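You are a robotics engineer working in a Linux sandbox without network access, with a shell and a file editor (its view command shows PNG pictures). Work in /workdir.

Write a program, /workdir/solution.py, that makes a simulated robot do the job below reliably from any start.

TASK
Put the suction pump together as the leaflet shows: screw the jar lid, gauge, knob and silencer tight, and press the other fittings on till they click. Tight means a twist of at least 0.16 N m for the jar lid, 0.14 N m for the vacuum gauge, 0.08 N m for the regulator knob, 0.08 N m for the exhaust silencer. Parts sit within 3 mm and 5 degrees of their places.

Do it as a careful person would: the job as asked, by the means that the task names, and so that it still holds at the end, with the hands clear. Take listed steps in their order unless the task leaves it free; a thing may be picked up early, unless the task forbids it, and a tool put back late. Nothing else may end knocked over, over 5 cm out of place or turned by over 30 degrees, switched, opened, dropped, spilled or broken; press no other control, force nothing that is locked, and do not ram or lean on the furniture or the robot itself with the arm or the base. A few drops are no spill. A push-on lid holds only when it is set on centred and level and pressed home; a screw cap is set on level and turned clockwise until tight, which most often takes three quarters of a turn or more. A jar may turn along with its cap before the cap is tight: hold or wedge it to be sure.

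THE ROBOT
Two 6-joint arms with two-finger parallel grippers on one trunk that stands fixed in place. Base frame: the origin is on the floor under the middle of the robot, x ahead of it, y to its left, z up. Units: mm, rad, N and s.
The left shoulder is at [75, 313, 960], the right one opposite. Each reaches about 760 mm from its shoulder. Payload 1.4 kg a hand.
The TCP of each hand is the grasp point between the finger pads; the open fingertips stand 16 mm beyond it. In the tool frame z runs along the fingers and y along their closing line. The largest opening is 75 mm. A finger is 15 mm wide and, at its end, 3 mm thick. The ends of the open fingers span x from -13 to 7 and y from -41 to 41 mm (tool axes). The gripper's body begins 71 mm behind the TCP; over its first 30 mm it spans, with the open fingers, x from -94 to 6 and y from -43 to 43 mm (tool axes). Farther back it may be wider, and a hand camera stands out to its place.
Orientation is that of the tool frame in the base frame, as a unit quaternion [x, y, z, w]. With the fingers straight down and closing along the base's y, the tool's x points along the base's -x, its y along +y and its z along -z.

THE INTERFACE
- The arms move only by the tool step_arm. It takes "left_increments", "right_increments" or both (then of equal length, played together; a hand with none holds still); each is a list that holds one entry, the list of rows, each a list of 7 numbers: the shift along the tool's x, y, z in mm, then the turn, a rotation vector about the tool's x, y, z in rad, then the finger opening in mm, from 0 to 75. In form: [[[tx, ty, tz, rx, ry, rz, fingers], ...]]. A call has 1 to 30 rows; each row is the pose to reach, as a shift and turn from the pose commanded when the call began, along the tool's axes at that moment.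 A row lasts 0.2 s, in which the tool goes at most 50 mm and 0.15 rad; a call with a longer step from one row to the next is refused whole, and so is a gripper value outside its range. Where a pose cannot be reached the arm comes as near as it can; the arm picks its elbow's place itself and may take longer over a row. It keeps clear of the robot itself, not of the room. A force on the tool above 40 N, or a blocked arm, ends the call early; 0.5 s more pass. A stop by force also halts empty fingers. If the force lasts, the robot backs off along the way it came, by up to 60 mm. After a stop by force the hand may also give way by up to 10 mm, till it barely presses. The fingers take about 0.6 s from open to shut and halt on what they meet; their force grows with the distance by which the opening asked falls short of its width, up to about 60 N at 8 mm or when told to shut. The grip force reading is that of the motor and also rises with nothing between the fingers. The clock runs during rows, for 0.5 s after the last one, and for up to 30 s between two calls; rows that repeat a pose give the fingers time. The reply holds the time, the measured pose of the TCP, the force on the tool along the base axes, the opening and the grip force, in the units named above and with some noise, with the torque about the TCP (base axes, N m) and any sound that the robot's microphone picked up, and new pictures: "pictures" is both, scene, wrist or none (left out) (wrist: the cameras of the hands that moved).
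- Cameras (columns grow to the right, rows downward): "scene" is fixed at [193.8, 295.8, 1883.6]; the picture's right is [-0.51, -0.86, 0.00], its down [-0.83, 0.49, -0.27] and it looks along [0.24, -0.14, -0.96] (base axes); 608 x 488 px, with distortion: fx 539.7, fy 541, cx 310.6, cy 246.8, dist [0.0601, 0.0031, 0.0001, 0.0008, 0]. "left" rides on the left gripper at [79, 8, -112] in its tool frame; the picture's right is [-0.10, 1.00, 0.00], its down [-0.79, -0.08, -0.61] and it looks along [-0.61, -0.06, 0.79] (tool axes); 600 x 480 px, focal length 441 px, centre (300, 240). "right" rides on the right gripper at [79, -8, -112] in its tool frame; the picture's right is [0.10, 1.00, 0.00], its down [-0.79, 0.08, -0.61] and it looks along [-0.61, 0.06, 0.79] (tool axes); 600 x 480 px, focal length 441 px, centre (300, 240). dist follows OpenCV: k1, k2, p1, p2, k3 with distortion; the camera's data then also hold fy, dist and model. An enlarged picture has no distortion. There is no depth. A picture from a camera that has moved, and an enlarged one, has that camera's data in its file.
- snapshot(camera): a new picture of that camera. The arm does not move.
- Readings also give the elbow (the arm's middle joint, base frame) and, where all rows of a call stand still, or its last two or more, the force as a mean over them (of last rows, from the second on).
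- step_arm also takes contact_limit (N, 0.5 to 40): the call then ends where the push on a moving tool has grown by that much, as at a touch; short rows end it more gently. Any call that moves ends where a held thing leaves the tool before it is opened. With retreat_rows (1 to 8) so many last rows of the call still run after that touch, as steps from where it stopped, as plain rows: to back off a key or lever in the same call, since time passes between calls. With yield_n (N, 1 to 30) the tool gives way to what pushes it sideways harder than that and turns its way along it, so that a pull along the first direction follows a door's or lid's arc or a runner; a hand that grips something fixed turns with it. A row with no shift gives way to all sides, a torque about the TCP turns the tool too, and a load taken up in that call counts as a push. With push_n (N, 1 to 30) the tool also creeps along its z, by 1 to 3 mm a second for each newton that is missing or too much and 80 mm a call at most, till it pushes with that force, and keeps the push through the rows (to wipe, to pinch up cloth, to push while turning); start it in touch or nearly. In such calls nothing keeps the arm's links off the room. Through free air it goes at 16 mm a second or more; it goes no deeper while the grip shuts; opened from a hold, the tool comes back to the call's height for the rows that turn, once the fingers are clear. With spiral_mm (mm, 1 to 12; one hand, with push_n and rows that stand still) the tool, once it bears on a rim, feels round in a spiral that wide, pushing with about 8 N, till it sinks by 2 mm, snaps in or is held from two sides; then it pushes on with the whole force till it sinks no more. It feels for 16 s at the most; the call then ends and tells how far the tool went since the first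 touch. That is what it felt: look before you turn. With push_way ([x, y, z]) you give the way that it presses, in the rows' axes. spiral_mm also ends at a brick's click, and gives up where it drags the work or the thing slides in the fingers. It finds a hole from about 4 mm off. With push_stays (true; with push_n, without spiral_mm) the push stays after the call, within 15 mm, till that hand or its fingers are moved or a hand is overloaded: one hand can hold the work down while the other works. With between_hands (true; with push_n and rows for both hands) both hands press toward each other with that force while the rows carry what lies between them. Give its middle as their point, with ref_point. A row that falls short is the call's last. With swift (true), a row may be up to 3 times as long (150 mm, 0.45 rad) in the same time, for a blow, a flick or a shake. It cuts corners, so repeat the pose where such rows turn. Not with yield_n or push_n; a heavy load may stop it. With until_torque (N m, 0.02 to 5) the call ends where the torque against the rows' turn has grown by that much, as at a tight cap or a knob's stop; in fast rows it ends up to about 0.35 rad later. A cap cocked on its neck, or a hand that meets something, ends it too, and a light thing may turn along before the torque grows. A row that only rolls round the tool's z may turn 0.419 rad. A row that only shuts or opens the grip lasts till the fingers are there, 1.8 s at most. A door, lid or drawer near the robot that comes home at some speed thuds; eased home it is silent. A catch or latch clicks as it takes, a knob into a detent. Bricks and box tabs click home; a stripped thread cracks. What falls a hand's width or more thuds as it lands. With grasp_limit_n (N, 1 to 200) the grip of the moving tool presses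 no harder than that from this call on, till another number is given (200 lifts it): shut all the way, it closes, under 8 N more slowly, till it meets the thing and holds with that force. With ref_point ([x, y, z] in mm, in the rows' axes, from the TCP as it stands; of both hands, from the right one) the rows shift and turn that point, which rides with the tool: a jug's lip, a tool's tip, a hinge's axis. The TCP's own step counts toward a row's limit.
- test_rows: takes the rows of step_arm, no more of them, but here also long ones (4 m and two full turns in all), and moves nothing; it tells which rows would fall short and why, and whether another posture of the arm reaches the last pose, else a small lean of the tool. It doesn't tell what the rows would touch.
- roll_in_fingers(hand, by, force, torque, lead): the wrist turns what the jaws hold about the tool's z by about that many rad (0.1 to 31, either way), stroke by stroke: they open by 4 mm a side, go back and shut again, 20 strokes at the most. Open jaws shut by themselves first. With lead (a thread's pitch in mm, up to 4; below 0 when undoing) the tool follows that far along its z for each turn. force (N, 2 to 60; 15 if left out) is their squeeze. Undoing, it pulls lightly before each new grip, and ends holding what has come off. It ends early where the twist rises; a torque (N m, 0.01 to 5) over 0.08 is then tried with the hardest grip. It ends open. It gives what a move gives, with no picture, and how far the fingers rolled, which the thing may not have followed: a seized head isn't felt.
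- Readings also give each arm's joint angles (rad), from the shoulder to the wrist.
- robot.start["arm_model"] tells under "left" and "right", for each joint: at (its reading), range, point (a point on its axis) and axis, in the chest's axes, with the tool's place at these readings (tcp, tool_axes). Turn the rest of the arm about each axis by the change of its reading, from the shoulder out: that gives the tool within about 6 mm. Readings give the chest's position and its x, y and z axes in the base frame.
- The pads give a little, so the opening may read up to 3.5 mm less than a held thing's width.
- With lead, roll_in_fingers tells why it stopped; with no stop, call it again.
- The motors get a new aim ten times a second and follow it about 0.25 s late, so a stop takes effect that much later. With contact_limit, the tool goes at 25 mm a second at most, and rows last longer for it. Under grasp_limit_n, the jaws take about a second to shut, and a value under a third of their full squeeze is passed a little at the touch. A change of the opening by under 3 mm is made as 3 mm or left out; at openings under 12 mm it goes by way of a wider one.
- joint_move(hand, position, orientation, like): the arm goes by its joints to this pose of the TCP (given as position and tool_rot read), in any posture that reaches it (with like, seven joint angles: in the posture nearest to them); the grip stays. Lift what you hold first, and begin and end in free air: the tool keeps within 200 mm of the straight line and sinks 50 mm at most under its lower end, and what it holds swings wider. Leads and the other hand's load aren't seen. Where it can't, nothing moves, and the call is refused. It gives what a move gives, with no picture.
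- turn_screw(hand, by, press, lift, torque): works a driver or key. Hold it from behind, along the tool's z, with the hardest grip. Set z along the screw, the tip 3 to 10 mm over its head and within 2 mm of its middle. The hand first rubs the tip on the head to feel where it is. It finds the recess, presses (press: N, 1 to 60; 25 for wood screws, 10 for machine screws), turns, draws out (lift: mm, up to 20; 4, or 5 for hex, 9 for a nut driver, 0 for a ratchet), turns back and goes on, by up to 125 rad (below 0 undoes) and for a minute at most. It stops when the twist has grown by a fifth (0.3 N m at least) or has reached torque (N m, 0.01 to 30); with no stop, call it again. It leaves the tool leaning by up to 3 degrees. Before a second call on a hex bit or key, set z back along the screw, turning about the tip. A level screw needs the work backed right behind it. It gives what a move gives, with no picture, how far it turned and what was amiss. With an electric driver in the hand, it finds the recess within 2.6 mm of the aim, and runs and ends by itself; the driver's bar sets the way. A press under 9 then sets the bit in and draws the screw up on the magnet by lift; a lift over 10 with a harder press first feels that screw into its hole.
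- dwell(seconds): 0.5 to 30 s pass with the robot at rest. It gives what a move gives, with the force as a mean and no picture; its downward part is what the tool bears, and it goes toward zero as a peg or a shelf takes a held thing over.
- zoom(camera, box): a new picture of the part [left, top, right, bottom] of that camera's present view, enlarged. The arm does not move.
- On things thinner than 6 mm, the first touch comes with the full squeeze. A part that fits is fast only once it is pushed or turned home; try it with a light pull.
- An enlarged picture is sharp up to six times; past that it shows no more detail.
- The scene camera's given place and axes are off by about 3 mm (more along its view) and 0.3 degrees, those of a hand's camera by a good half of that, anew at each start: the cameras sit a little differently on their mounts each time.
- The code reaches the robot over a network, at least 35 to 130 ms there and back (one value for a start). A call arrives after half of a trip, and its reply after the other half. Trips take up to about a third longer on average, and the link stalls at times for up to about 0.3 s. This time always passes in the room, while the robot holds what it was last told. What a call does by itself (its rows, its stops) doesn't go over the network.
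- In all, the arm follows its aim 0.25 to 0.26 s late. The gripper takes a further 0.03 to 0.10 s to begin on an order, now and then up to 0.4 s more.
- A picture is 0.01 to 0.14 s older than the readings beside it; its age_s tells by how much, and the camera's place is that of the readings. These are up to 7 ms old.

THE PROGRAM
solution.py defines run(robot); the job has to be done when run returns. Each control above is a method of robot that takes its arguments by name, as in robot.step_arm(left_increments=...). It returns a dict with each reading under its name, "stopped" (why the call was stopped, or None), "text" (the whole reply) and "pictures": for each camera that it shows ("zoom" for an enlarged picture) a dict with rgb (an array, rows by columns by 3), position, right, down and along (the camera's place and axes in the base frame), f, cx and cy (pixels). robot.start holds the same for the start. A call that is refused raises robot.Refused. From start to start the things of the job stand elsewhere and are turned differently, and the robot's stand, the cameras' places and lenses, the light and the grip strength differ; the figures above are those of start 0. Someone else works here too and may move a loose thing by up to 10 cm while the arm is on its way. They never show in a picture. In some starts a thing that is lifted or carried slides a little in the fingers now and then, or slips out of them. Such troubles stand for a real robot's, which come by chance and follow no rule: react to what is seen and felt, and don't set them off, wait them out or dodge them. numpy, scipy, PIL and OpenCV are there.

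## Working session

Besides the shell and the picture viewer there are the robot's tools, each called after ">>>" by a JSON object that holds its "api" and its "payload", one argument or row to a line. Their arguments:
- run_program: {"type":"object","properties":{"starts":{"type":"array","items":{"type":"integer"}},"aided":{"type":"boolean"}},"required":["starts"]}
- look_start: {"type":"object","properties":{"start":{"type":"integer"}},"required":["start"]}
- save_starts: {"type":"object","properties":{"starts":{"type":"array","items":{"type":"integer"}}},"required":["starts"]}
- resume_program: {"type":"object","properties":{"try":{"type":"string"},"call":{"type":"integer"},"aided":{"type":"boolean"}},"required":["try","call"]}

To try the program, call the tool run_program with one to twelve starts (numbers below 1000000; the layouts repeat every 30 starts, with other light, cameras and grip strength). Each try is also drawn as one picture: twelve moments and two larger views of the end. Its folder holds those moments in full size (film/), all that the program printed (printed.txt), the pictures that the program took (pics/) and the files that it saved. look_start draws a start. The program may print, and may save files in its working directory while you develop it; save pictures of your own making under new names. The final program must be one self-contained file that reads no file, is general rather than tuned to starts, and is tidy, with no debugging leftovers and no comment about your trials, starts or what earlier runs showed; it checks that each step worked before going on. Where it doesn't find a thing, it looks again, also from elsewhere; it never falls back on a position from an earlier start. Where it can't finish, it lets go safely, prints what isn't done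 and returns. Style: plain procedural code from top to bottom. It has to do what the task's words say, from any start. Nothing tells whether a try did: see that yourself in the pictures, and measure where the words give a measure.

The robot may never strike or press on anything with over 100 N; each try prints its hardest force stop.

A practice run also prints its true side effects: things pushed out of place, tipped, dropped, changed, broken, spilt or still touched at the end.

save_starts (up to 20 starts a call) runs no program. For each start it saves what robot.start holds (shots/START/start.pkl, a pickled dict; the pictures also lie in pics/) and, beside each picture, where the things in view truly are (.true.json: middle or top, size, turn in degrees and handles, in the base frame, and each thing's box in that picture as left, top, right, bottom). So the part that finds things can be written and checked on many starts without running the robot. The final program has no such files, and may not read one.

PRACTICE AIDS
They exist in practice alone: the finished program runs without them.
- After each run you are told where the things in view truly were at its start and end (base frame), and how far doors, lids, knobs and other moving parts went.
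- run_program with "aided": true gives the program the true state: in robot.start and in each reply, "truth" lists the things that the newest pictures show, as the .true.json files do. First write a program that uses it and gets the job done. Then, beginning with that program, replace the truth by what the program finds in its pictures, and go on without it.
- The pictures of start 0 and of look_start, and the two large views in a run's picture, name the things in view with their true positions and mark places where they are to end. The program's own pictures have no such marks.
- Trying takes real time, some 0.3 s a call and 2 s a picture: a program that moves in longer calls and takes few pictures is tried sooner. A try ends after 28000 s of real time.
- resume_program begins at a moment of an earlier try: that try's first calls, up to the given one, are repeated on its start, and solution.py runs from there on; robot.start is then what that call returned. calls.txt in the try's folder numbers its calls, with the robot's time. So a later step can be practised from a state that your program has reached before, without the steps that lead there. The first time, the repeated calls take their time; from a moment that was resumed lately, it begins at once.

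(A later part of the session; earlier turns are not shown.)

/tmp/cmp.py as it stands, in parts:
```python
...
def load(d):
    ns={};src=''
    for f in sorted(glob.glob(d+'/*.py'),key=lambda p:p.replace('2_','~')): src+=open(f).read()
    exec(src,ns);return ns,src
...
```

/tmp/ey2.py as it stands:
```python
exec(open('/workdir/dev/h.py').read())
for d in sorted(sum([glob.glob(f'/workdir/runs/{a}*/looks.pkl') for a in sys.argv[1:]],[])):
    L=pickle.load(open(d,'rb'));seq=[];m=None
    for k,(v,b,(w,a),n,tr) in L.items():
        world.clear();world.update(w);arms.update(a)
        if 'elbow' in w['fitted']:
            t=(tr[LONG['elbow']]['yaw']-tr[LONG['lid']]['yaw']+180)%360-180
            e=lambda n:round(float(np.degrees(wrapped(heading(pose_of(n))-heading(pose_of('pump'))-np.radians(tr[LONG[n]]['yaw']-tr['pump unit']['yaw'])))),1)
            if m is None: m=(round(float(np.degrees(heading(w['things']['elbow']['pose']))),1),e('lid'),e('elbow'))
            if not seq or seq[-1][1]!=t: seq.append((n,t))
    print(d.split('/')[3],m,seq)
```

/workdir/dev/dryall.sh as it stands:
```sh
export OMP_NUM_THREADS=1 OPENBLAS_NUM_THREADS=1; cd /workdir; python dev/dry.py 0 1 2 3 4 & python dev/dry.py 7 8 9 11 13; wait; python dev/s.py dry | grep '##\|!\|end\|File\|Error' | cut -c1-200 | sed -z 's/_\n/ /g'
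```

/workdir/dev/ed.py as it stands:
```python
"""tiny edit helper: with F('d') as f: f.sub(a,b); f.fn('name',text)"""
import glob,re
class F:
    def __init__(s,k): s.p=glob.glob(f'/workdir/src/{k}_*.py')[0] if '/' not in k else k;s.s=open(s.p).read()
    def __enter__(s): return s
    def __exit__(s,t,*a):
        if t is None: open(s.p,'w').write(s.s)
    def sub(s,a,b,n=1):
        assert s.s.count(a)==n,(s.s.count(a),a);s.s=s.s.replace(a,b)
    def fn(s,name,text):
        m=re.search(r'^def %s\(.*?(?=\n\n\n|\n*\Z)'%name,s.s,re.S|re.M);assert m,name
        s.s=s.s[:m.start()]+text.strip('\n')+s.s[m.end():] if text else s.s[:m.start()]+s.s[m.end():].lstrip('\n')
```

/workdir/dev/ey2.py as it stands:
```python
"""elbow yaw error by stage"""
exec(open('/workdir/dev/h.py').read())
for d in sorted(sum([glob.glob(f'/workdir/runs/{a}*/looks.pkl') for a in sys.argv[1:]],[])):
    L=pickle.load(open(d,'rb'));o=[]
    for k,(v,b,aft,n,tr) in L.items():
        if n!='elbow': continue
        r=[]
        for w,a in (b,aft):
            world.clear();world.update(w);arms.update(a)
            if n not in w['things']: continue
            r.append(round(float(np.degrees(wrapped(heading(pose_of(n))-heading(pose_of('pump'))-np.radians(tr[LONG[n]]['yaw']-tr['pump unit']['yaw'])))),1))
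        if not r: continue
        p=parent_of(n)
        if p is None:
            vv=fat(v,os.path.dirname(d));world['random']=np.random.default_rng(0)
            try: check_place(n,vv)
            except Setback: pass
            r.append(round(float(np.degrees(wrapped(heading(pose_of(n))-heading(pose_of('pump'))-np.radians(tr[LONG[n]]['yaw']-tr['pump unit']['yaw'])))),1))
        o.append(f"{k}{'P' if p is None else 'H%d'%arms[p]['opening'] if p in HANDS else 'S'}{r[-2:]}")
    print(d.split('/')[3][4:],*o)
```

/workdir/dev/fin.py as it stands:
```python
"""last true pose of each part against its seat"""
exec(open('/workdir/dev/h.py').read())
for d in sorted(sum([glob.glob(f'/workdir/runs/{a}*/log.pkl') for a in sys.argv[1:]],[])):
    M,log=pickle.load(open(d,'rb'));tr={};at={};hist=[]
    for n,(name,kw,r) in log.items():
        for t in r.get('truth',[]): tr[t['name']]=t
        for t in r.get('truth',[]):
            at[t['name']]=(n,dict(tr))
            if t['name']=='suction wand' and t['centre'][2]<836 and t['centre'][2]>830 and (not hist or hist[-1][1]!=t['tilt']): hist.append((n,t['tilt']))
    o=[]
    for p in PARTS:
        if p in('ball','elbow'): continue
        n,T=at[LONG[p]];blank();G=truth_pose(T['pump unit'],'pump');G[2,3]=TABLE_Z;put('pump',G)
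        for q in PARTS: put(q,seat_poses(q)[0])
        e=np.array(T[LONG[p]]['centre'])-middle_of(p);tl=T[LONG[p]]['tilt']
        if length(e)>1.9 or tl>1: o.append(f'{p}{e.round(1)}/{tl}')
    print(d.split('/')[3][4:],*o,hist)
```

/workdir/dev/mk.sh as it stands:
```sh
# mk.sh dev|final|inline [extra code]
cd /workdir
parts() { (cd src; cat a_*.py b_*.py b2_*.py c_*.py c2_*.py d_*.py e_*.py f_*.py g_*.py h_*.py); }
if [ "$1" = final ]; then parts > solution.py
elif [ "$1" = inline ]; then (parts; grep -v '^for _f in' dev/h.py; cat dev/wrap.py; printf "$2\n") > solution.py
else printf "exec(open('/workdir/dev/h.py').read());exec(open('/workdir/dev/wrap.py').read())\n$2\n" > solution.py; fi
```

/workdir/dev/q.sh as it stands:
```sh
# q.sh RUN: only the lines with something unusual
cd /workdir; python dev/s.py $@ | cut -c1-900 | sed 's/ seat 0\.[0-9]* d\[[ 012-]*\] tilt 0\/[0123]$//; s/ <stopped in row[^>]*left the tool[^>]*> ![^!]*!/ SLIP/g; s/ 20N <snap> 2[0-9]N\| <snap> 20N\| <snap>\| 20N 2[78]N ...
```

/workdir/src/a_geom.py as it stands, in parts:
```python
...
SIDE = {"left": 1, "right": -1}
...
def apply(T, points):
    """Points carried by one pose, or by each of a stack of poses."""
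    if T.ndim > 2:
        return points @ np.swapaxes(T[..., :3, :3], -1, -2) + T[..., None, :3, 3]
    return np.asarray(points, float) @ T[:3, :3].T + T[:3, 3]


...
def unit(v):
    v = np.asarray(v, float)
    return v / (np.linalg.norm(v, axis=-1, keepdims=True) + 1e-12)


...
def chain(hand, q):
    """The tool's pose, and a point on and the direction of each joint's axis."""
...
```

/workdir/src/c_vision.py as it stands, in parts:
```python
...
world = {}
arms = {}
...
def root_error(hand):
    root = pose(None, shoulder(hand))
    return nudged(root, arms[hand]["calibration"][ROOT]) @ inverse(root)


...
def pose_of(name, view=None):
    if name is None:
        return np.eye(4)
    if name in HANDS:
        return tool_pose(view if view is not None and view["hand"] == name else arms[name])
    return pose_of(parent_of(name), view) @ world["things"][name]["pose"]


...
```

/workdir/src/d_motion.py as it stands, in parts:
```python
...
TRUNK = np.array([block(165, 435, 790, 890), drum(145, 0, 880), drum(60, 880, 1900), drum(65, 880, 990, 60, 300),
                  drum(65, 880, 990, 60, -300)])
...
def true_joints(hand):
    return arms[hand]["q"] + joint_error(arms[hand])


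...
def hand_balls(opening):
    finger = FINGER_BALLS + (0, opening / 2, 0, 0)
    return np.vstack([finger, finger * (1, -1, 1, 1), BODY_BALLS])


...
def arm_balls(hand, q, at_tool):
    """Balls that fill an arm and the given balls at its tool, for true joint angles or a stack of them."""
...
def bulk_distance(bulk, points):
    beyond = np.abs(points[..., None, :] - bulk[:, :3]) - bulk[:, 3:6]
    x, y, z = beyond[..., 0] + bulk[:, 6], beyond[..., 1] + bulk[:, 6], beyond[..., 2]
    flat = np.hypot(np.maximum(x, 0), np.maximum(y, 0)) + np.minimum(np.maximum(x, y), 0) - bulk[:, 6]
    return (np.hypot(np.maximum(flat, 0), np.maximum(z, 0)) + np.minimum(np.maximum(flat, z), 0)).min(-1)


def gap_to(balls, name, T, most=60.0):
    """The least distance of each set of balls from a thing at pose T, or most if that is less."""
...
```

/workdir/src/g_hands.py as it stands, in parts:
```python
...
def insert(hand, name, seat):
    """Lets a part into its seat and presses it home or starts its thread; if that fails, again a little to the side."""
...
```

```bash
cd /workdir && export OMP_NUM_THREADS=1 OPENBLAS_NUM_THREADS=1 && bash dev/q.sh 049 | grep -v "end; real"; python dev/fin.py 049; python /tmp/ey2.py 049; grep -ho "heard: .*" runs/04[789]*/o.txt | sort | uniq -c
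```

```text
## 049_start100 166 #80 survey [] [] <towed left 2 [471.  28. 802.] [487.0, 27.0, 799.0]>
319s #164 gasket: l0/30 L#171 in7 20N 28N seat 0.55 d[0 3 1] tilt 0/0
1109s #521 pipe: r3/110(hand over) R#530 L#538 in8 20N 25N 30N
1177s #558 wand: r0/55 !it has shifted! r0/55 R#566 in3
The pump is assembled.
## 049_start101 167 #80 survey [] []
167s #80 jar: l0/10 L#86 in2 19N 28N
The pump is assembled.
## 049_start102 167 #80 survey [] []
330s #171 lid: l0/20 SLIP SEARCH#180 {True 4 d[ 0 -1 1] tilt 2/0 [422, 509, 764] 0} l0/20 L#194 in4 st:l/40/135 T546 T549
The pump is assembled.
## 049_start103 166 #80 survey [] [('lid', [-2.0, 3.0, -2.0, 152.0, 33.0])]
322s #165 lid: l2/-150(hand over) !the lid doesn't show where it was! {True 4 d[ 1 -1 1] tilt 2/0 [358, 421, 764] 0} l0/20 L#180 in5 st:l/40/135 T543 T545
466s #225 silencer: r0/63 <the right forearm leant on something, up to 7 N> <the right forearm leant on something, up to 9 N> R#236 in3 st:l/0/180 T723 T730
924s #402 elbow: l0/10(set down) <left hand out of reach, approached as far as the arm can: ro> <left hand out of reach, approached as far as the arm can: ro> <left hand out of reach, approached as far as the arm can: ro> <left hand out of reach, approached as far as the arm can: ro> <left hand out of reach, approached as far as the arm can: ro> L#416 l0/30 L#430 in8
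The pump is assembled.
## 049_start104 165 #80 survey [] []
271s #140 gasket: l0/10 L#145 in4 20N 28N seat 0.57 NO d[ 1 -1 1] tilt 0/0
902s #415 elbow: l2/10 L#421 in9 seat 0.58 d[0 0 0] tilt 1/4
951s #444 filter: l0/40 L#452 in9 20N 25N 30N
1182s #566 handle: r0/40 !the handle doesn't show where it was! {True 4 d[-1 0 0] tilt 86/87 [550, -182, 757] 87} r4/-90(hand over) R#586 L#597 in4
The pump is assembled.
## 049_start105 167 #80 survey [] []
1010s #468 pipe: l1/-11(set down) L#474 R#482 L#492 in6 20N 25N 30N
The pump is assembled.
## 049_start106 169 #80 survey [] []
331s #166 lid: l0/10 L#173 SLIP SEARCH#176 {True 4 d[ 0 -2 0] tilt 1/0 [470, 335, 764] 0} l0/10 L#191 in5 st:l/0/180 T541 T544
1136s #529 pipe: r2/-110(hand over) R#536 L#546 in2 20N 25N 30N
1209s #564 wand: r0/20 R#573 in6 seat 0.60 NO d[0 0 0] tilt 0/5 !it isn't on its seat! SEARCH#598 {True 4 d[0 0 0] tilt 5/5 [312, 88, 833] 5} l0/10 L#611 in2
The pump is assembled.
## 049_start107 163 #80 survey [] []
163s #80 jar: l0/30 L#86 in0 seat 0.36 NO d[0 0 0] tilt 0/0
558s #280 knob: r0/20 !the knob doesn't show where it was! {True 4 d[ 1 -5 -3] tilt 2/0 [312, -398, 758] 0} r0/20 R#298 in8 st:l/0/180 T2161 T2168
1142s #534 wand: r0/40 R#542 in2 seat 0.63 NO d[0 1 0] tilt 0/3 !it isn't on its seat! SEARCH#560 {True 4 d[0 1 0] tilt 3/3 [539, -53, 833] 3} r0/40 R#574 in3
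The pump is assembled.
## 049_start108 167 #80 survey [] []
167s #80 jar: l0/10 L#85 in3 19N 28N
1048s #491 holster: l0/30 L#498 in-2 seat 0.58 NO d[0 1 0] tilt 0/0
The pump is assembled.
## 049_start109 165 #80 survey [] []
403s #207 silencer: l3/90(hand over) l3/90(hand over) !it has shifted! l3/90(hand over) l3/90(hand over) !something is in the hand's way! l3/90(hand over) l3/90(hand over) !the silencer doesn't show where it was! {True 4 d[0 0 0] tilt 91/90 [499, -224, 757] 90} r0/-90(set down) R#236 r1/63 !it has shifted! r1/63 R#254 in4 st:l/20/135 T717 T719
The pump is assembled.
start100 [(577, 0)]
start101 [(530, 1), (531, 0)]
start102 [(593, 0)]
start103 [(541, 0), (543, 1), (544, 0)]
start104 [(555, 0)]
start105 [(528, 0)]
start106 [(588, 5), (618, 1), (619, 0)]
start107 [(549, 1), (551, 3), (582, 0)]
start108 [(557, 0), (559, 1), (578, 0)]
start109 wand[ 1.   1.5 -0.3]/3 [(540, 1), (541, 3)]
049_start100 (-0.7, -1.0, 0.2) [('filter', -2.0), ('handle', -1.0)]
049_start101 (0.4, 1.5, 0.9) [('filter', 1.0), ('holster', 2.0)]
049_start102 (-1.2, 0.8, -0.4) [('filter', 0.0)]
049_start103 (1.2, 0.5, -0.3) [('filter', 2.0)]
049_start104 (-1.7, -1.4, -2.1) [('filter', -1.0)]
049_start105 (-1.3, 2.8, 0.5) [('filter', 1.0)]
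049_start106 (0.2, -1.3, -0.1) [('filter', -1.0)]
049_start107 (0.9, 1.6, -0.5) [('filter', 3.0)]
049_start108 (-0.2, -0.4, -0.6) [('filter', 0.0)]
049_start109 (-0.4, -0.6, 0.0) [('filter', -1.0)]
    120 heard: snap
```

```bash
cd /workdir && grep -l "leant\|struck\|touched" runs/*/o.txt; grep -h "TEXT" runs/04[3789]*/o.txt | grep -v "heard\|towed\|swivel" | cut -d' ' -f3- | sed 's/^[0-9 #]*TEXT//; s/[0-9]\+/N/g' | cut -c1-90 | sort | uniq -c; grep -A14 "#225 ==" runs/049_start103/o.txt | cut -c1-200; grep -A32 "#207 ==" runs/049_start109/o.txt | cut -c1-200
```

```text
runs/029_start7/o.txt
runs/033_start34/o.txt
runs/039_start43/o.txt
runs/049_start103/o.txt
      6  left hand out of reach, approached as far as the arm can: row N (row N: the arm would mee
      1  right hand out of reach, approached as far as the arm can: row N (row N: the arm would me
      3  stopped in row N (left hand): the held thing left the tool; the commanded pose is now the
      4  stopped in row N (right hand): the held thing left the tool; the commanded pose is now th
      2  the right forearm leant on something, up to N N
 466 #225 == silencer None
 466 #225 grasp right 0 63 17 None
 482 #229 look r pump 0.00/0 d[ 2  0 -1] tilt 90/90 e5
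 484 #230 TEXT the right forearm leant on something, up to 7 N
 489 #234 trim [-1.6 -2.7 -1.9] -> [-1.  -1.3 -1.9] 0.1deg 4
 490 #235 TEXT the right forearm leant on something, up to 9 N
 490 #235 took 24.0 0.42/130 d[ 0  0 -1] tilt 90/90
 492 #236 lifted 45 45
 492 #236 == silencer right
 499 #238 look r pump 0.75/172 held 0.62/155 d[0 2 0] tilt 0/0 e1
 502 #240 look r pump 0.67/201 held 0.58/156 d[0 3 0] tilt 0/0 e3
 503 #241 trim [ 0.4 -0.7  0.7] -> [ 0.2 -0.3  1. ] 0.3deg 1
 505 #242 lead_in True [0.5 0.9 2.7] F [ 0. -1.  3.]
 507 #243 turn False 15/15 Mz 0.03 grip 29.8
 510 #245 bear 0 [ 0.5 -0.   2.6] 0.9deg F [ 2.  6. -5.]
 403 #207 == silencer None
 403 #207 grasp left 3 90 21 hand over
 403 #207 grasp left 3 90 21 hand over
 418 #210 look l pump 0.00/0 d[-1 -2  0] tilt 90/90 e3
silencer: it has shifted
 421 #211 == silencer None
 421 #211 grasp left 3 90 21 hand over
 421 #211 grasp left 3 90 21 hand over
 424 #213 look l pump 0.00/0 d[-12  -8   0] tilt 90/90 e4
silencer: something is in the hand's way
 429 #215 == silencer None
 429 #215 grasp left 3 90 21 hand over
 429 #215 grasp left 3 90 21 hand over
 432 #217 look l pump 0.00/0 d[-18   5   0] tilt 90/90 e4
silencer: the silencer doesn't show where it was
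 435 #218 == silencer None
 454 #227 found True 4 d[0 0 0] tilt 91/90 [499.0, -224.0, 757.0] 90
 454 #227 == silencer None
 454 #227 grasp right 0 -90 5 set down
 466 #229 look r pump 0.59/54 d[1 0 0] tilt 91/90 e8
 473 #234 trim [-1.2 -0.7 -2.1] -> [-1.6 -0.1 -2.4] 0.7deg 4
 474 #235 took 23.9 0.32/78 d[0 0 0] tilt 91/90
 476 #236 lifted 43 45
 476 #236 == silencer right
 481 #238 look r pump 0.63/61 held 0.14/105 d[ 3 -1  0] tilt 90/89 e4
 488 #242 == silencer None
 488 #242 grasp right 1 63 18 None
 496 #244 look r pump 0.00/0 d[8 3 0] tilt 90/90 e4
silencer: it has shifted
 498 #245 == silencer None
 498 #245 grasp right 1 63 18 None
 500 #247 look r pump 0.00/0 d[-1  1  0] tilt 90/90 e3
 507 #252 trim [ 1.5  0.6 -3. ] -> [ 0.8 -0.4 -2.9] 0.4deg 4
```

```bash
cd /workdir && export OMP_NUM_THREADS=1 OPENBLAS_NUM_THREADS=1 && grep -B3 "leant\|struck\|touched" runs/029_start7/o.txt runs/033_start34/o.txt runs/039_start43/o.txt | cut -c1-160; cat > /tmp/ln.py <<'EOF'
exec(open('/workdir/dev/h.py').read())
D='/workdir/runs/049_start103'
L=pickle.load(open(D+'/looks.pkl','rb'));M,log=pickle.load(open(D+'/log.pkl','rb'))
v,b,(w,a),n,tr=L[229];world.update(w);arms.update(a)
for m in M:
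    if 227<=m['n']<=237 and m['hand']=='right':
        arms['right']['q']=m['q'];q=true_joints('right');B=arm_balls('right',q,hand_balls(40))
        print(m['n'],m['q'],'cmd-q',(m['c']-m['q']).round(3),'trunk',bulk_distance(TRUNK,B[:10,:3]).round()-45,'F',log[m['n']][2]['right_wrist_force'])
        if m['n']==230: print(chain('right',q)[1], {k:round(float(gap_to(B[:10],k,pose_of(k)))) for k in world['things'] if gap_to(B[:10],k,pose_of(k))<60}); print(log[230][2]['text'])
EOF
python /tmp/ln.py; ls runs/049_start103 runs/049_start103/film | grep -v "snap_\|cp_"
```

```text
runs/029_start7/o.txt- 385 #194 look l pump 0.00/0 d[-23  22   0] tilt 0/0 e2
runs/029_start7/o.txt-lid: it isn't where it was
runs/029_start7/o.txt- 385 #194 == lid MISSING
runs/029_start7/o.txt: 395 #199 TEXT the left forearm leant on something, up to 18 N
runs/029_start7/o.txt: 396 #201 TEXT the left forearm leant on something, up to 17 N stops so far: 1 stopped in row 2 (left hand): the arm was blocked; the comm
--
runs/033_start34/o.txt- 592 #274 grasp right 0 75 17 None
runs/033_start34/o.txt- 595 #276 look r pump 0.00/0 d[-173   -7   -1] tilt 90/90 e0
runs/033_start34/o.txt- 602 #281 trim [ 1.9 -2.4 -5.7] -> [ 2.5 -2.8 -5.2] 0.6deg 4
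runs/033_start34/o.txt: 604 #282 TEXT the right forearm leant on something, up to 5 N
runs/033_start34/o.txt- 604 #282 took 23.6 0.61/180 d[-171   -6    0] tilt 90/90
runs/033_start34/o.txt: 605 #283 TEXT the right forearm leant on something, up to 5 N
--
runs/039_start43/o.txt- 449 #230 == silencer None
runs/039_start43/o.txt- 449 #230 grasp right 0 63 17 None
runs/039_start43/o.txt- 461 #233 look r pump 0.00/0 d[4 0 0] tilt 90/90 e1
runs/039_start43/o.txt: 463 #234 TEXT the right forearm leant on something, up to 14 N
228 [ 0.6   0.82  1.65  1.16  1.88 -0.09] cmd-q [ 0.    0.01 -0.01 -0.01  0.02  0.  ] trunk [ 33.  98. 164. 176. 186. 185. 192. 208. 197. 127.] F [-3.5, -2.3, -0.2]
230 [ 0.57  0.84  1.75  1.01  1.9  -0.11] cmd-q [-0.01  0.02  0.01 -0.01  0.02 -0.01] trunk [ 32.  98. 164. 171. 176. 171. 177. 191. 191. 112.] F [-1.6, -0.2, 2.6]
[[  60.   -300.    960.  ]
 [  76.88 -289.28  960.  ]
 [ 245.16 -182.44 1133.1 ]
 [ 393.88  -88.01  952.58]
 [ 367.56 -104.72  885.47]
 [ 367.56 -104.72  885.47]] {'pump': 9, 'jar': 53, 'lid': 56}
t: 484.5
left_position: [187.6, 459.6, 1020.6]
left_tool_rot: [-0.433, 0.901, 0.02, 0.032]
left_wrist_force: [1.1, 1.1, 1.6]
left_moment: [0.06, -0.03, -0.05]
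left_opening: 75.0
left_grip_force: 0.1
left_joint angles: [-0.89, -0.147, 0.0, 1.789, 1.424, 1.581, 0.005]
left_elbow: [48.0, 285.8, 1221.0]
right_position: [303.7, -212.1, 772.1]
right_tool_rot: [-0.353, 0.894, -0.205, -0.186]
right_wrist_force: [-1.6, -0.2, 2.6]
right_moment: [0.05, 0.04, -0.04]
right_opening: 34.8
right_grip_force: 0.0
right_joint angles: [0.571, 0.841, 0.0, 1.754, 1.014, 1.895, -0.106]
right_elbow: [242.1, -183.0, 1136.1]
right joints allow a turn about the tool's z of: [2.269, -1.92]
the right forearm leant on something, up to 7 N
chest position: [0.1, -0.0, 960.0]
chest axes: [[1.0, 0.0, 0.0], [0.0, 1.0, 0.0], [0.0, 0.0, 1.0]]
231 [ 0.57  0.84  1.75  1.02  1.89 -0.11] cmd-q [-0.01  0.03  0.    0.01  0.   -0.01] trunk [ 32.  98. 164. 171. 176. 171. 177. 192. 191. 112.] F [-0.6, -0.8, 3.4]
232 [ 0.57  0.84  1.75  1.02  1.89 -0.11] cmd-q [-0.01  0.03  0.   -0.    0.   -0.01] trunk [ 32.  98. 164. 171. 176. 171. 177. 192. 191. 112.] F [-1.4, -0.1, 4.1]
233 [ 0.57  0.84  1.75  1.02  1.89 -0.11] cmd-q [-0.01  0.04  0.   -0.    0.   -0.  ] trunk [ 32.  98. 164. 171. 176. 172. 177. 192. 191. 112.] F [-0.4, 0.9, 4.7]
234 [ 0.57  0.85  1.75  1.02  1.9  -0.11] cmd-q [-0.    0.04 -0.    0.    0.   -0.02] trunk [ 32.  98. 164. 171. 176. 171. 177. 192. 191. 112.] F [-1.6, -0.8, 3.7]
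235 [ 0.57  0.85  1.75  1.03  1.89 -0.12] cmd-q [ 0.    0.04 -0.   -0.    0.   -0.01] trunk [ 32.  98. 164. 171. 175. 170. 176. 191. 191. 112.] F [-0.7, 0.0, 1.6]
236 [ 0.56  0.74  1.74  1.15  1.89 -0.12] cmd-q [-0.   -0.03 -0.01  0.01  0.01 -0.01] trunk [ 34. 100. 166. 171. 188. 190. 194. 207. 192. 124.] F [0.4, -0.3, -2.3]
237 [ 0.79  0.17  2.31 -0.33  1.07 -0.28] cmd-q [ 0.01  0.01  0.01 -0.02 -0.01 -0.01] trunk [ 55. 120. 166. 153. 139. 134. 143. 145. 177.  87.] F [-0.7, -0.4, 1.3]
runs/049_start103:
calls.txt
film
film.png
find_175.pkl
log.pkl
looks.pkl
o.txt
pics
printed.txt
solution.py
survey.pkl

runs/049_start103/film:
00_0s.png
01_36s.png
02_77s.png
03_151s.png
04_228s.png
05_318s.png
06_402s.png
07_558s.png
08_770s.png
09_957s.png
10_1121s.png
11_1262s.png
```

```bash
cd /workdir && export OMP_NUM_THREADS=1 OPENBLAS_NUM_THREADS=1 && cat > /tmp/ln.py <<'EOF'
exec(open('/workdir/dev/h.py').read())
for D in sorted(glob.glob('/workdir/runs/033_start34')+glob.glob('/workdir/runs/039_*')+glob.glob('/workdir/runs/04[3789]_*')):
  if not os.path.exists(D+'/looks.pkl'): print('no',D);continue
  L=pickle.load(open(D+'/looks.pkl','rb'));M,log=pickle.load(open(D+'/log.pkl','rb'));ks=np.array(sorted(L));best={}
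  for m in M:
    k=ks[ks<m['n']]
    if not len(k): continue
    v,b,(w,a),n,tr=L[k[-1]];world.update(w);arms.update(a);h=m['hand']
    if m['n']-k[-1]>7 or v['hand']!=h or n=='pump': continue
    arms[h]['q']=m['q'];q=true_joints(h);B=arm_balls(h,q,hand_balls(40))[:10]
    names=[t for t in world['things'] if t!=n]
    G=np.array([gap_to(B[:,None],t,pose_of(t)) for t in names]);i,j=np.unravel_index(G.argmin(),G.shape)
    le='leant' in log[m['n']][2]['text']
    if G.min()<22 or le:
        t=names[i];g=np.array([gap_to((B[j]+np.r_[e,0])[None],t,pose_of(t))-G.min() for e in np.eye(3)]);P=B[j,:3]-unit(g)*(G.min()+45)
        T,hi,ax=chain(h,q);hi=apply(root_error(h),hi);x=unit(hi[4]-hi[3]);z=ax[4]*SIDE[h];R=np.c_[x,np.cross(z,x),z]
        r=(not le,round(G.min()),m['n'],h,t,int(j),((P-hi[4])@R).round().tolist(),'LEANT' if le else '')
        best[n]=min(best.get(n,r),r)
  for n,r in best.items(): print(D[-8:],n,*r[1:])
EOF
python /tmp/ln.py
```

```text
no /workdir/runs/033_start34
no /workdir/runs/039_start40
no /workdir/runs/039_start42
no /workdir/runs/039_start43
no /workdir/runs/039_start44
no /workdir/runs/039_start45
no /workdir/runs/039_start46
no /workdir/runs/039_start47
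no /workdir/runs/039_start48
no /workdir/runs/039_start49
_start60 knob 17 331 left pump 9 [40.0, -27.0, 100.0] 
_start67 pipe 7 483 right pump 8 [31.0, 9.0, 86.0] 
_start69 gauge 17 747 right wand 8 [55.0, 17.0, 69.0] 
_start73 silencer 8 230 right pump 8 [10.0, 29.0, 89.0] 
_start79 silencer 8 241 right wand 9 [52.0, -6.0, -64.0] 
start103 silencer 9 230 right pump 8 [12.0, 29.0, 89.0] LEANT
start109 silencer 7 235 right wand 9 [52.0, -4.0, -60.0] 
start109 pipe 2 501 right wand 8 [5.0, -47.0, 54.0] 
```

```bash
cd /workdir && export OMP_NUM_THREADS=1 OPENBLAS_NUM_THREADS=1 && grep -n "side for side\|for side in (-45" src/d_motion.py && python - <<'EOF'
import sys; sys.path.insert(0,'/workdir/dev')
from ed import F
with F('d') as f: f.sub('axes[..., 4, :] * side for side in (-45, 60)]','axes[..., 4, :] * SIDE[hand] * reach for reach in (-45, 60)]')
EOF
bash dev/dryall.sh | cut -c1-120; bash dev/mk.sh inline
```

```text
78:    centres += [hinges[..., 4, :] + axes[..., 4, :] * side for side in (-45, 60)]
## dry0  574 #248 end; real 24 []
## dry11  582 #248 end; real 23 []
## dry13  569 #238 end; real 21 []
## dry1  601 #251 end; real 23 []
## dry2  631 #264 end; real 34 []
## dry3 434s #192 holster: !no grasp suits it! SEARCH#192 SEARCH#192
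485s #209 wand: !r/src/f_plan.py", line 358, in choose_grasp!
  File "/workdir/src/f_plan.py", line 172, in seat_costs
  File "/workdir/src/f_plan.py", line 74, in seat_poses
  File "/workdir/src/c_vision.py", line 60, in pose_of
    return pose_of(parent_of(name), view) @ world["things"][name]["pose"] !'holster'!
 485 #209 end; real 12 ['holster', 'wand', 'handle']
## dry4  567 #249 end; real 19 []
## dry7  546 #235 end; real 18 []
## dry8  538 #231 end; real 22 []
## dry9  618 #265 end; real 23 []
```

>>> {"api": "run_program", "payload": {
  "starts": [103,133,124,139,127,122,125,123],
  "aided": true
}}

```text
start 103: the program ran to its end; ended at 1448 s after 674 calls; force stops 0; side effects: none; picture: runs/050_start103/film.png
truly, at the start (base frame, mm): pump unit middle [415.0, 39.0, 799.0], turned 152.0 degrees; collection jar middle [451.0, 351.0, 794.0], turned -160.0 degrees; float cage middle [464.0, 436.0, 768.0], turned -77.0 degrees; float ball middle [355.0, 256.0, 753.0], turned -93.0 degrees; jar gasket middle [359.0, 341.0, 756.0], turned -93.0 degrees; wand holster middle [557.0, 339.0, 783.0], turned 34.0 degrees; jar lid middle [358.0, 422.0, 764.0], turned -93.0 degrees; patient elbow middle [260.0, 286.0, 757.0], turned -93.0 degrees; bacteria filter middle [394.0, -186.0, 767.0], turned 164.0 degrees; link pipe middle [340.0, -313.0, 752.0], turned 97.0 degrees; vacuum gauge middle [253.0, -362.0, 759.0], turned -147.0 degrees; regulator knob middle [414.0, -340.0, 758.0], turned 130.0 degrees; exhaust silencer middle [293.0, -220.0, 757.0], turned 135.0 degrees; carrying handle middle [500.0, -192.0, 775.0], turned -124.0 degrees; fittings tray middle [359.0, -267.0, 762.0], turned -87.0 degrees; jar tray middle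 [364.0, 341.0, 752.0], turned -93.0 degrees
truly, at the end (base frame, mm): pump unit middle [415.0, 39.0, 799.0], turned 152.0 degrees; collection jar middle [492.0, -1.0, 810.0], turned 152.0 degrees; wand holster middle [489.0, -61.0, 802.0], turned 36.0 degrees; suction wand middle [489.0, -60.0, 833.0], turned -54.0 degrees; jar lid middle [492.0, -1.0, 870.0], turned 48.0 degrees; patient elbow middle [512.0, -19.0, 889.0], turned 50.0 degrees; bacteria filter middle [419.0, 37.0, 867.0], turned -164.0 degrees; link pipe middle [455.0, 18.0, 900.0], turned 152.0 degrees; vacuum gauge middle [344.0, 124.0, 858.0], turned -53.0 degrees; regulator knob middle [404.0, 101.0, 857.0], turned 178.0 degrees; exhaust silencer middle [308.0, 68.0, 863.0], turned 83.0 degrees; carrying handle middle [347.0, 7.0, 877.0], turned 152.0 degrees; jar tray middle [364.0, 341.0, 752.0], turned -93.0 degrees; fittings tray middle [358.0, -272.0, 762.0], turned -86.0 degrees

start 133: the program ran to its end; ended at 1357 s after 644 calls; force stops 0; side effects: none; picture: runs/050_start133/film.png
truly, at the start (base frame, mm): pump unit middle [415.0, 39.0, 799.0], turned 152.0 degrees; collection jar middle [451.0, 351.0, 794.0], turned -160.0 degrees; float cage middle [464.0, 436.0, 768.0], turned -77.0 degrees; float ball middle [355.0, 256.0, 753.0], turned -93.0 degrees; jar gasket middle [359.0, 341.0, 756.0], turned -93.0 degrees; wand holster middle [557.0, 339.0, 783.0], turned 34.0 degrees; suction wand middle [463.0, -347.0, 813.0], turned -87.0 degrees; jar lid middle [358.0, 422.0, 764.0], turned -93.0 degrees; patient elbow middle [260.0, 286.0, 757.0], turned -93.0 degrees; bacteria filter middle [394.0, -186.0, 767.0], turned 164.0 degrees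; link pipe middle [340.0, -313.0, 752.0], turned 97.0 degrees; vacuum gauge middle [253.0, -362.0, 759.0], turned -147.0 degrees; regulator knob middle [414.0, -340.0, 758.0], turned 130.0 degrees; exhaust silencer middle [293.0, -220.0, 757.0], turned 135.0 degrees; carrying handle middle [500.0, -192.0, 775.0], turned -124.0 degrees; fittings tray middle [359.0, -267.0, 762.0], turned -87.0 degrees
truly, at the end (base frame, mm): pump unit middle [415.0, 39.0, 799.0], turned 152.0 degrees; collection jar middle [493.0, -1.0, 810.0], turned 152.0 degrees; wand holster middle [489.0, -60.0, 802.0], turned 53.0 degrees; suction wand middle [490.0, -60.0, 833.0], turned -55.0 degrees; jar lid middle [493.0, -1.0, 870.0], turned 32.0 degrees; patient elbow middle [506.0, -24.0, 889.0], turned 30.0 degrees; bacteria filter middle [419.0, 37.0, 867.0], turned -164.0 degrees; link pipe middle [456.0, 18.0, 900.0], turned 152.0 degrees; vacuum gauge middle [344.0, 124.0, 858.0], turned -41.0 degrees; regulator knob middle [404.0, 101.0, 857.0], turned 179.0 degrees; exhaust silencer middle [308.0, 68.0, 863.0], turned 78.0 degrees; carrying handle middle [347.0, 7.0, 877.0], turned 153.0 degrees; jar tray middle [364.0, 341.0, 752.0], turned -93.0 degrees; fittings tray middle [359.0, -268.0, 762.0], turned -87.0 degrees

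start 124: the program ran to its end; ended at 1344 s after 675 calls; force stops 0; side effects: none; picture: runs/050_start124/film.png
truly, at the start (base frame, mm): pump unit middle [524.0, -1.0, 799.0], turned -12.0 degrees; collection jar middle [594.0, 403.0, 794.0], turned -99.0 degrees; float ball middle [474.0, 255.0, 753.0], turned -99.0 degrees; jar gasket middle [488.0, 339.0, 756.0], turned -99.0 degrees; wand holster middle [595.0, 296.0, 786.0], turned -11.0 degrees; suction wand middle [553.0, -385.0, 813.0], turned -90.0 degrees; jar lid middle [496.0, 419.0, 764.0], turned -99.0 degrees; patient elbow middle [383.0, 296.0, 757.0], turned -99.0 degrees; bacteria filter middle [458.0, -215.0, 768.0], turned -90.0 degrees; link pipe middle [355.0, -230.0, 752.0], turned -31.0 degrees; vacuum gauge middle [495.0, -306.0, 759.0], turned 158.0 degrees; regulator knob middle [333.0, -390.0, 758.0], turned 81.0 degrees; exhaust silencer middle [414.0, -408.0, 757.0], turned 84.0 degrees; carrying handle middle [577.0, -336.0, 766.0], turned -67.0 degrees; fittings tray middle [453.0, -300.0, 762.0], turned -90.0 degrees; jar tray middle [493.0, 338.0, 752.0], turned -99.0 degrees
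truly, at the end (base frame, mm): pump unit middle [524.0, -2.0, 799.0], turned -12.0 degrees; collection jar middle [438.0, 17.0, 810.0], turned -102.0 degrees; float cage middle [438.0, 17.0, 848.0], turned 146.0 degrees; suction wand middle [426.0, 75.0, 833.0], turned -43.0 degrees; jar lid middle [438.0, 17.0, 870.0], turned 16.0 degrees; patient elbow middle [445.0, -8.0, 889.0], turned 16.0 degrees; bacteria filter middle [519.0, 0.0, 867.0], turned -117.0 degrees; link pipe middle [479.0, 8.0, 900.0], turned -12.0 degrees; vacuum gauge middle [614.0, -65.0, 858.0], turned 176.0 degrees; regulator knob middle [550.0, -59.0, 857.0], turned 159.0 degrees; exhaust silencer middle [634.0, -1.0, 863.0], turned -58.0 degrees; carrying handle middle [581.0, 47.0, 877.0], turned 168.0 degrees; fittings tray middle [452.0, -301.0, 762.0], turned -90.0 degrees; jar tray middle [485.0, 338.0, 752.0], turned -101.0 degrees

start 139: the program ran to its end; ended at 1638 s after 733 calls; force stops 0; side effects: none; picture: runs/050_start139/film.png
truly, at the start (base frame, mm): pump unit middle [445.0, 160.0, 799.0], turned -83.0 degrees; collection jar middle [486.0, 523.0, 794.0], turned 106.0 degrees; float cage middle [602.0, 365.0, 764.0], turned 37.0 degrees; float ball middle [384.0, 365.0, 753.0], turned -90.0 degrees; jar gasket middle [383.0, 450.0, 756.0], turned -90.0 degrees; wand holster middle [589.0, 489.0, 783.0], turned 105.0 degrees; suction wand middle [480.0, -253.0, 813.0], turned -97.0 degrees; jar lid middle [378.0, 530.0, 764.0], turned -90.0 degrees; patient elbow middle [287.0, 390.0, 757.0], turned -90.0 degrees; bacteria filter middle [445.0, -66.0, 767.0], turned -6.0 degrees; link pipe middle [302.0, -132.0, 752.0], turned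 123.0 degrees; vacuum gauge middle [283.0, -231.0, 759.0], turned 162.0 degrees; regulator knob middle [382.0, -267.0, 758.0], turned -157.0 degrees; exhaust silencer middle [490.0, -215.0, 756.0], turned 43.0 degrees; carrying handle middle [496.0, -124.0, 777.0], turned -97.0 degrees; fittings tray middle [391.0, -156.0, 762.0], turned -97.0 degrees
truly, at the end (base frame, mm): pump unit middle [444.0, 160.0, 799.0], turned -83.0 degrees; collection jar middle [434.0, 247.0, 810.0], turned 97.0 degrees; wand holster middle [485.0, 278.0, 802.0], turned 7.0 degrees; suction wand middle [485.0, 277.0, 833.0], turned -90.0 degrees; jar lid middle [434.0, 247.0, 870.0], turned 50.0 degrees; patient elbow middle [454.0, 230.0, 889.0], turned 50.0 degrees; bacteria filter middle [444.0, 165.0, 867.0], turned 14.0 degrees; link pipe middle [439.0, 206.0, 900.0], turned -84.0 degrees; vacuum gauge middle [415.0, 53.0, 858.0], turned 137.0 degrees; regulator knob middle [399.0, 116.0, 857.0], turned -106.0 degrees; exhaust silencer middle [481.0, 55.0, 863.0], turned 65.0 degrees; carrying handle middle [509.0, 122.0, 877.0], turned -83.0 degrees; jar tray middle [388.0, 449.0, 752.0], turned -90.0 degrees

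start 127: the program ran to its end; ended at 1199 s after 572 calls; force stops 0; side effects: none; picture: runs/050_start127/film.png
truly, at the start (base frame, mm): pump unit middle [382.0, 15.0, 799.0], turned 172.0 degrees; collection jar middle [479.0, 422.0, 794.0], turned -65.0 degrees; float cage middle [568.0, 438.0, 764.0], turned -167.0 degrees; float ball middle [407.0, 254.0, 753.0], turned -88.0 degrees; jar gasket middle [403.0, 338.0, 756.0], turned -88.0 degrees; wand holster middle [534.0, 323.0, 786.0], turned 34.0 degrees; suction wand middle [509.0, -342.0, 813.0], turned -92.0 degrees; jar lid middle [395.0, 418.0, 764.0], turned -88.0 degrees; patient elbow middle [309.0, 274.0, 757.0], turned -88.0 degrees; bacteria filter middle [451.0, -156.0, 767.0], turned -139.0 degrees; link pipe middle [263.0, -246.0, 766.0], turned -60.0 degrees; vacuum gauge middle [441.0, -311.0, 759.0], turned -92.0 degrees; regulator knob middle [330.0, -326.0, 758.0], turned -52.0 degrees; exhaust silencer middle [368.0, -188.0, 757.0], turned 16.0 degrees; carrying handle middle [545.0, -185.0, 775.0], turned 35.0 degrees; jar tray middle [408.0, 339.0, 752.0], turned -88.0 degrees
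truly, at the end (base frame, mm): pump unit middle [382.0, 15.0, 799.0], turned 173.0 degrees; collection jar middle [469.0, 3.0, 810.0], turned -98.0 degrees; float cage middle [468.0, 4.0, 848.0], turned 135.0 degrees; wand holster middle [486.0, -53.0, 802.0], turned 55.0 degrees; suction wand middle [486.0, -53.0, 833.0], turned -24.0 degrees; jar lid middle [469.0, 3.0, 870.0], turned 37.0 degrees; patient elbow middle [485.0, -18.0, 889.0], turned 38.0 degrees; bacteria filter middle [387.0, 14.0, 867.0], turned -115.0 degrees; link pipe middle [427.0, 9.0, 901.0], turned 173.0 degrees; vacuum gauge middle [286.0, 69.0, 858.0], turned -100.0 degrees; regulator knob middle [351.0, 69.0, 857.0], turned 1.0 degrees; exhaust silencer middle [272.0, 5.0, 863.0], turned -128.0 degrees; carrying handle middle [329.0, -39.0, 877.0], turned -7.0 degrees; jar tray middle [408.0, 339.0, 752.0], turned -88.0 degrees; fittings tray middle [412.0, -252.0, 762.0], turned -92.0 degrees

start 122: the program ran to its end; ended at 1320 s after 587 calls; force stops 0; side effects: none; picture: runs/050_start122/film.png
truly, at the start (base frame, mm): pump unit middle [493.0, -3.0, 799.0], turned -87.0 degrees; collection jar middle [477.0, 376.0, 794.0], turned -99.0 degrees; float ball middle [393.0, 211.0, 753.0], turned -89.0 degrees; jar gasket middle [391.0, 296.0, 756.0], turned -89.0 degrees; wand holster middle [572.0, 285.0, 783.0], turned 10.0 degrees; suction wand middle [486.0, -383.0, 813.0], turned -92.0 degrees; jar lid middle [384.0, 376.0, 764.0], turned -89.0 degrees; patient elbow middle [296.0, 234.0, 757.0], turned -89.0 degrees; bacteria filter middle [509.0, -324.0, 763.0], turned 48.0 degrees; link pipe middle [302.0, -277.0, 752.0], turned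 170.0 degrees; vacuum gauge middle [394.0, -295.0, 759.0], turned -92.0 degrees; regulator knob middle [434.0, -369.0, 758.0], turned 99.0 degrees; exhaust silencer middle [379.0, -237.0, 757.0], turned 94.0 degrees; carrying handle middle [453.0, -278.0, 752.0], turned -86.0 degrees; jar tray middle [396.0, 297.0, 752.0], turned -89.0 degrees; fittings tray middle [389.0, -295.0, 762.0], turned -92.0 degrees
truly, at the end (base frame, mm): pump unit middle [493.0, -3.0, 799.0], turned -87.0 degrees; collection jar middle [489.0, 85.0, 810.0], turned -87.0 degrees; jar lid middle [489.0, 85.0, 870.0], turned 48.0 degrees; patient elbow middle [509.0, 67.0, 889.0], turned 49.0 degrees; bacteria filter middle [493.0, 2.0, 867.0], turned 119.0 degrees; link pipe middle [491.0, 43.0, 900.0], turned -87.0 degrees; vacuum gauge middle [457.0, -107.0, 858.0], turned -75.0 degrees; regulator knob middle [445.0, -44.0, 857.0], turned 150.0 degrees; exhaust silencer middle [523.0, -110.0, 863.0], turned 51.0 degrees; carrying handle middle [556.0, -45.0, 877.0], turned -87.0 degrees; jar tray middle [394.0, 296.0, 752.0], turned -89.0 degrees; fittings tray middle [386.0, -297.0, 762.0], turned -93.0 degrees

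start 125: the program ran to its end; ended at 1531 s after 772 calls; force stops 0; side effects: none; picture: runs/050_start125/film.png
truly, at the start (base frame, mm): pump unit middle [518.0, 47.0, 799.0], turned 18.0 degrees; collection jar middle [527.0, 337.0, 794.0], turned 34.0 degrees; float cage middle [645.0, 234.0, 764.0], turned 175.0 degrees; float ball middle [439.0, 260.0, 753.0], turned -92.0 degrees; jar gasket middle [443.0, 345.0, 756.0], turned -92.0 degrees; wand holster middle [626.0, 292.0, 783.0], turned -173.0 degrees; suction wand middle [551.0, -322.0, 813.0], turned -86.0 degrees; jar lid middle [441.0, 425.0, 764.0], turned -92.0 degrees; patient elbow middle [344.0, 289.0, 757.0], turned -92.0 degrees; bacteria filter middle [461.0, -268.0, 767.0], turned 162.0 degrees; link pipe middle [304.0, -252.0, 766.0], turned -115.0 degrees; vacuum gauge middle [388.0, -258.0, 759.0], turned -56.0 degrees; regulator knob middle [483.0, -359.0, 758.0], turned 18.0 degrees; exhaust silencer middle [360.0, -157.0, 757.0], turned -25.0 degrees; carrying handle middle [587.0, -162.0, 775.0], turned -118.0 degrees; fittings tray middle [446.0, -244.0, 762.0], turned -86.0 degrees
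truly, at the end (base frame, mm): pump unit middle [518.0, 47.0, 799.0], turned 18.0 degrees; collection jar middle [434.0, 20.0, 810.0], turned 18.0 degrees; wand holster middle [395.0, 63.0, 802.0], turned 131.0 degrees; suction wand middle [394.0, 63.0, 833.0], turned -38.0 degrees; jar lid middle [434.0, 20.0, 870.0], turned 34.0 degrees; patient elbow middle [449.0, -2.0, 889.0], turned 34.0 degrees; bacteria filter middle [513.0, 46.0, 867.0], turned -136.0 degrees; link pipe middle [474.0, 33.0, 900.0], turned 18.0 degrees; vacuum gauge middle [628.0, 39.0, 858.0], turned -23.0 degrees; regulator knob middle [569.0, 12.0, 857.0], turned 66.0 degrees; exhaust silencer middle [613.0, 104.0, 863.0], turned -9.0 degrees; carrying handle middle [542.0, 118.0, 877.0], turned 18.0 degrees; jar tray middle [447.0, 345.0, 752.0], turned -92.0 degrees; fittings tray middle [446.0, -244.0, 762.0], turned -86.0 degrees

start 123: the program ran to its end; ended at 1720 s after 856 calls; force stops 0; side effects: none; picture: runs/050_start123/film.png
truly, at the start (base frame, mm): pump unit middle [513.0, 153.0, 799.0], turned -150.0 degrees; collection jar middle [520.0, 437.0, 794.0], turned -99.0 degrees; float cage middle [641.0, 378.0, 764.0], turned 146.0 degrees; float ball middle [441.0, 360.0, 753.0], turned -87.0 degrees; jar gasket middle [436.0, 444.0, 756.0], turned -87.0 degrees; wand holster middle [624.0, 527.0, 783.0], turned 62.0 degrees; suction wand middle [584.0, -230.0, 813.0], turned -87.0 degrees; jar lid middle [426.0, 524.0, 764.0], turned -87.0 degrees; patient elbow middle [343.0, 379.0, 757.0], turned -87.0 degrees; bacteria filter middle [576.0, -104.0, 767.0], turned -139.0 degrees; link pipe middle [390.0, -260.0, 752.0], turned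 2.0 degrees; vacuum gauge middle [483.0, -135.0, 759.0], turned -123.0 degrees; regulator knob middle [348.0, -207.0, 758.0], turned 94.0 degrees; exhaust silencer middle [419.0, -73.0, 756.0], turned 55.0 degrees; carrying handle middle [507.0, -228.0, 752.0], turned 166.0 degrees; jar tray middle [441.0, 445.0, 752.0], turned -87.0 degrees
truly, at the end (base frame, mm): pump unit middle [458.0, 122.0, 799.0], turned -155.0 degrees; collection jar middle [538.0, 159.0, 810.0], turned -66.0 degrees; float cage middle [538.0, 158.0, 848.0], turned -119.0 degrees; wand holster middle [582.0, 120.0, 802.0], turned 73.0 degrees; suction wand middle [582.0, 119.0, 833.0], turned -35.0 degrees; jar lid middle [538.0, 159.0, 870.0], turned 37.0 degrees; patient elbow middle [554.0, 137.0, 893.0], turned 39.0 degrees; bacteria filter middle [462.0, 124.0, 867.0], turned 142.0 degrees; link pipe middle [500.0, 141.0, 900.0], turned -155.0 degrees; vacuum gauge middle [348.0, 117.0, 858.0], turned -83.0 degrees; regulator knob middle [402.0, 151.0, 857.0], turned 133.0 degrees; exhaust silencer middle [370.0, 55.0, 863.0], turned -57.0 degrees; carrying handle middle [442.0, 48.0, 877.0], turned -155.0 degrees; jar tray middle [440.0, 446.0, 752.0], turned -86.0 degrees
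```

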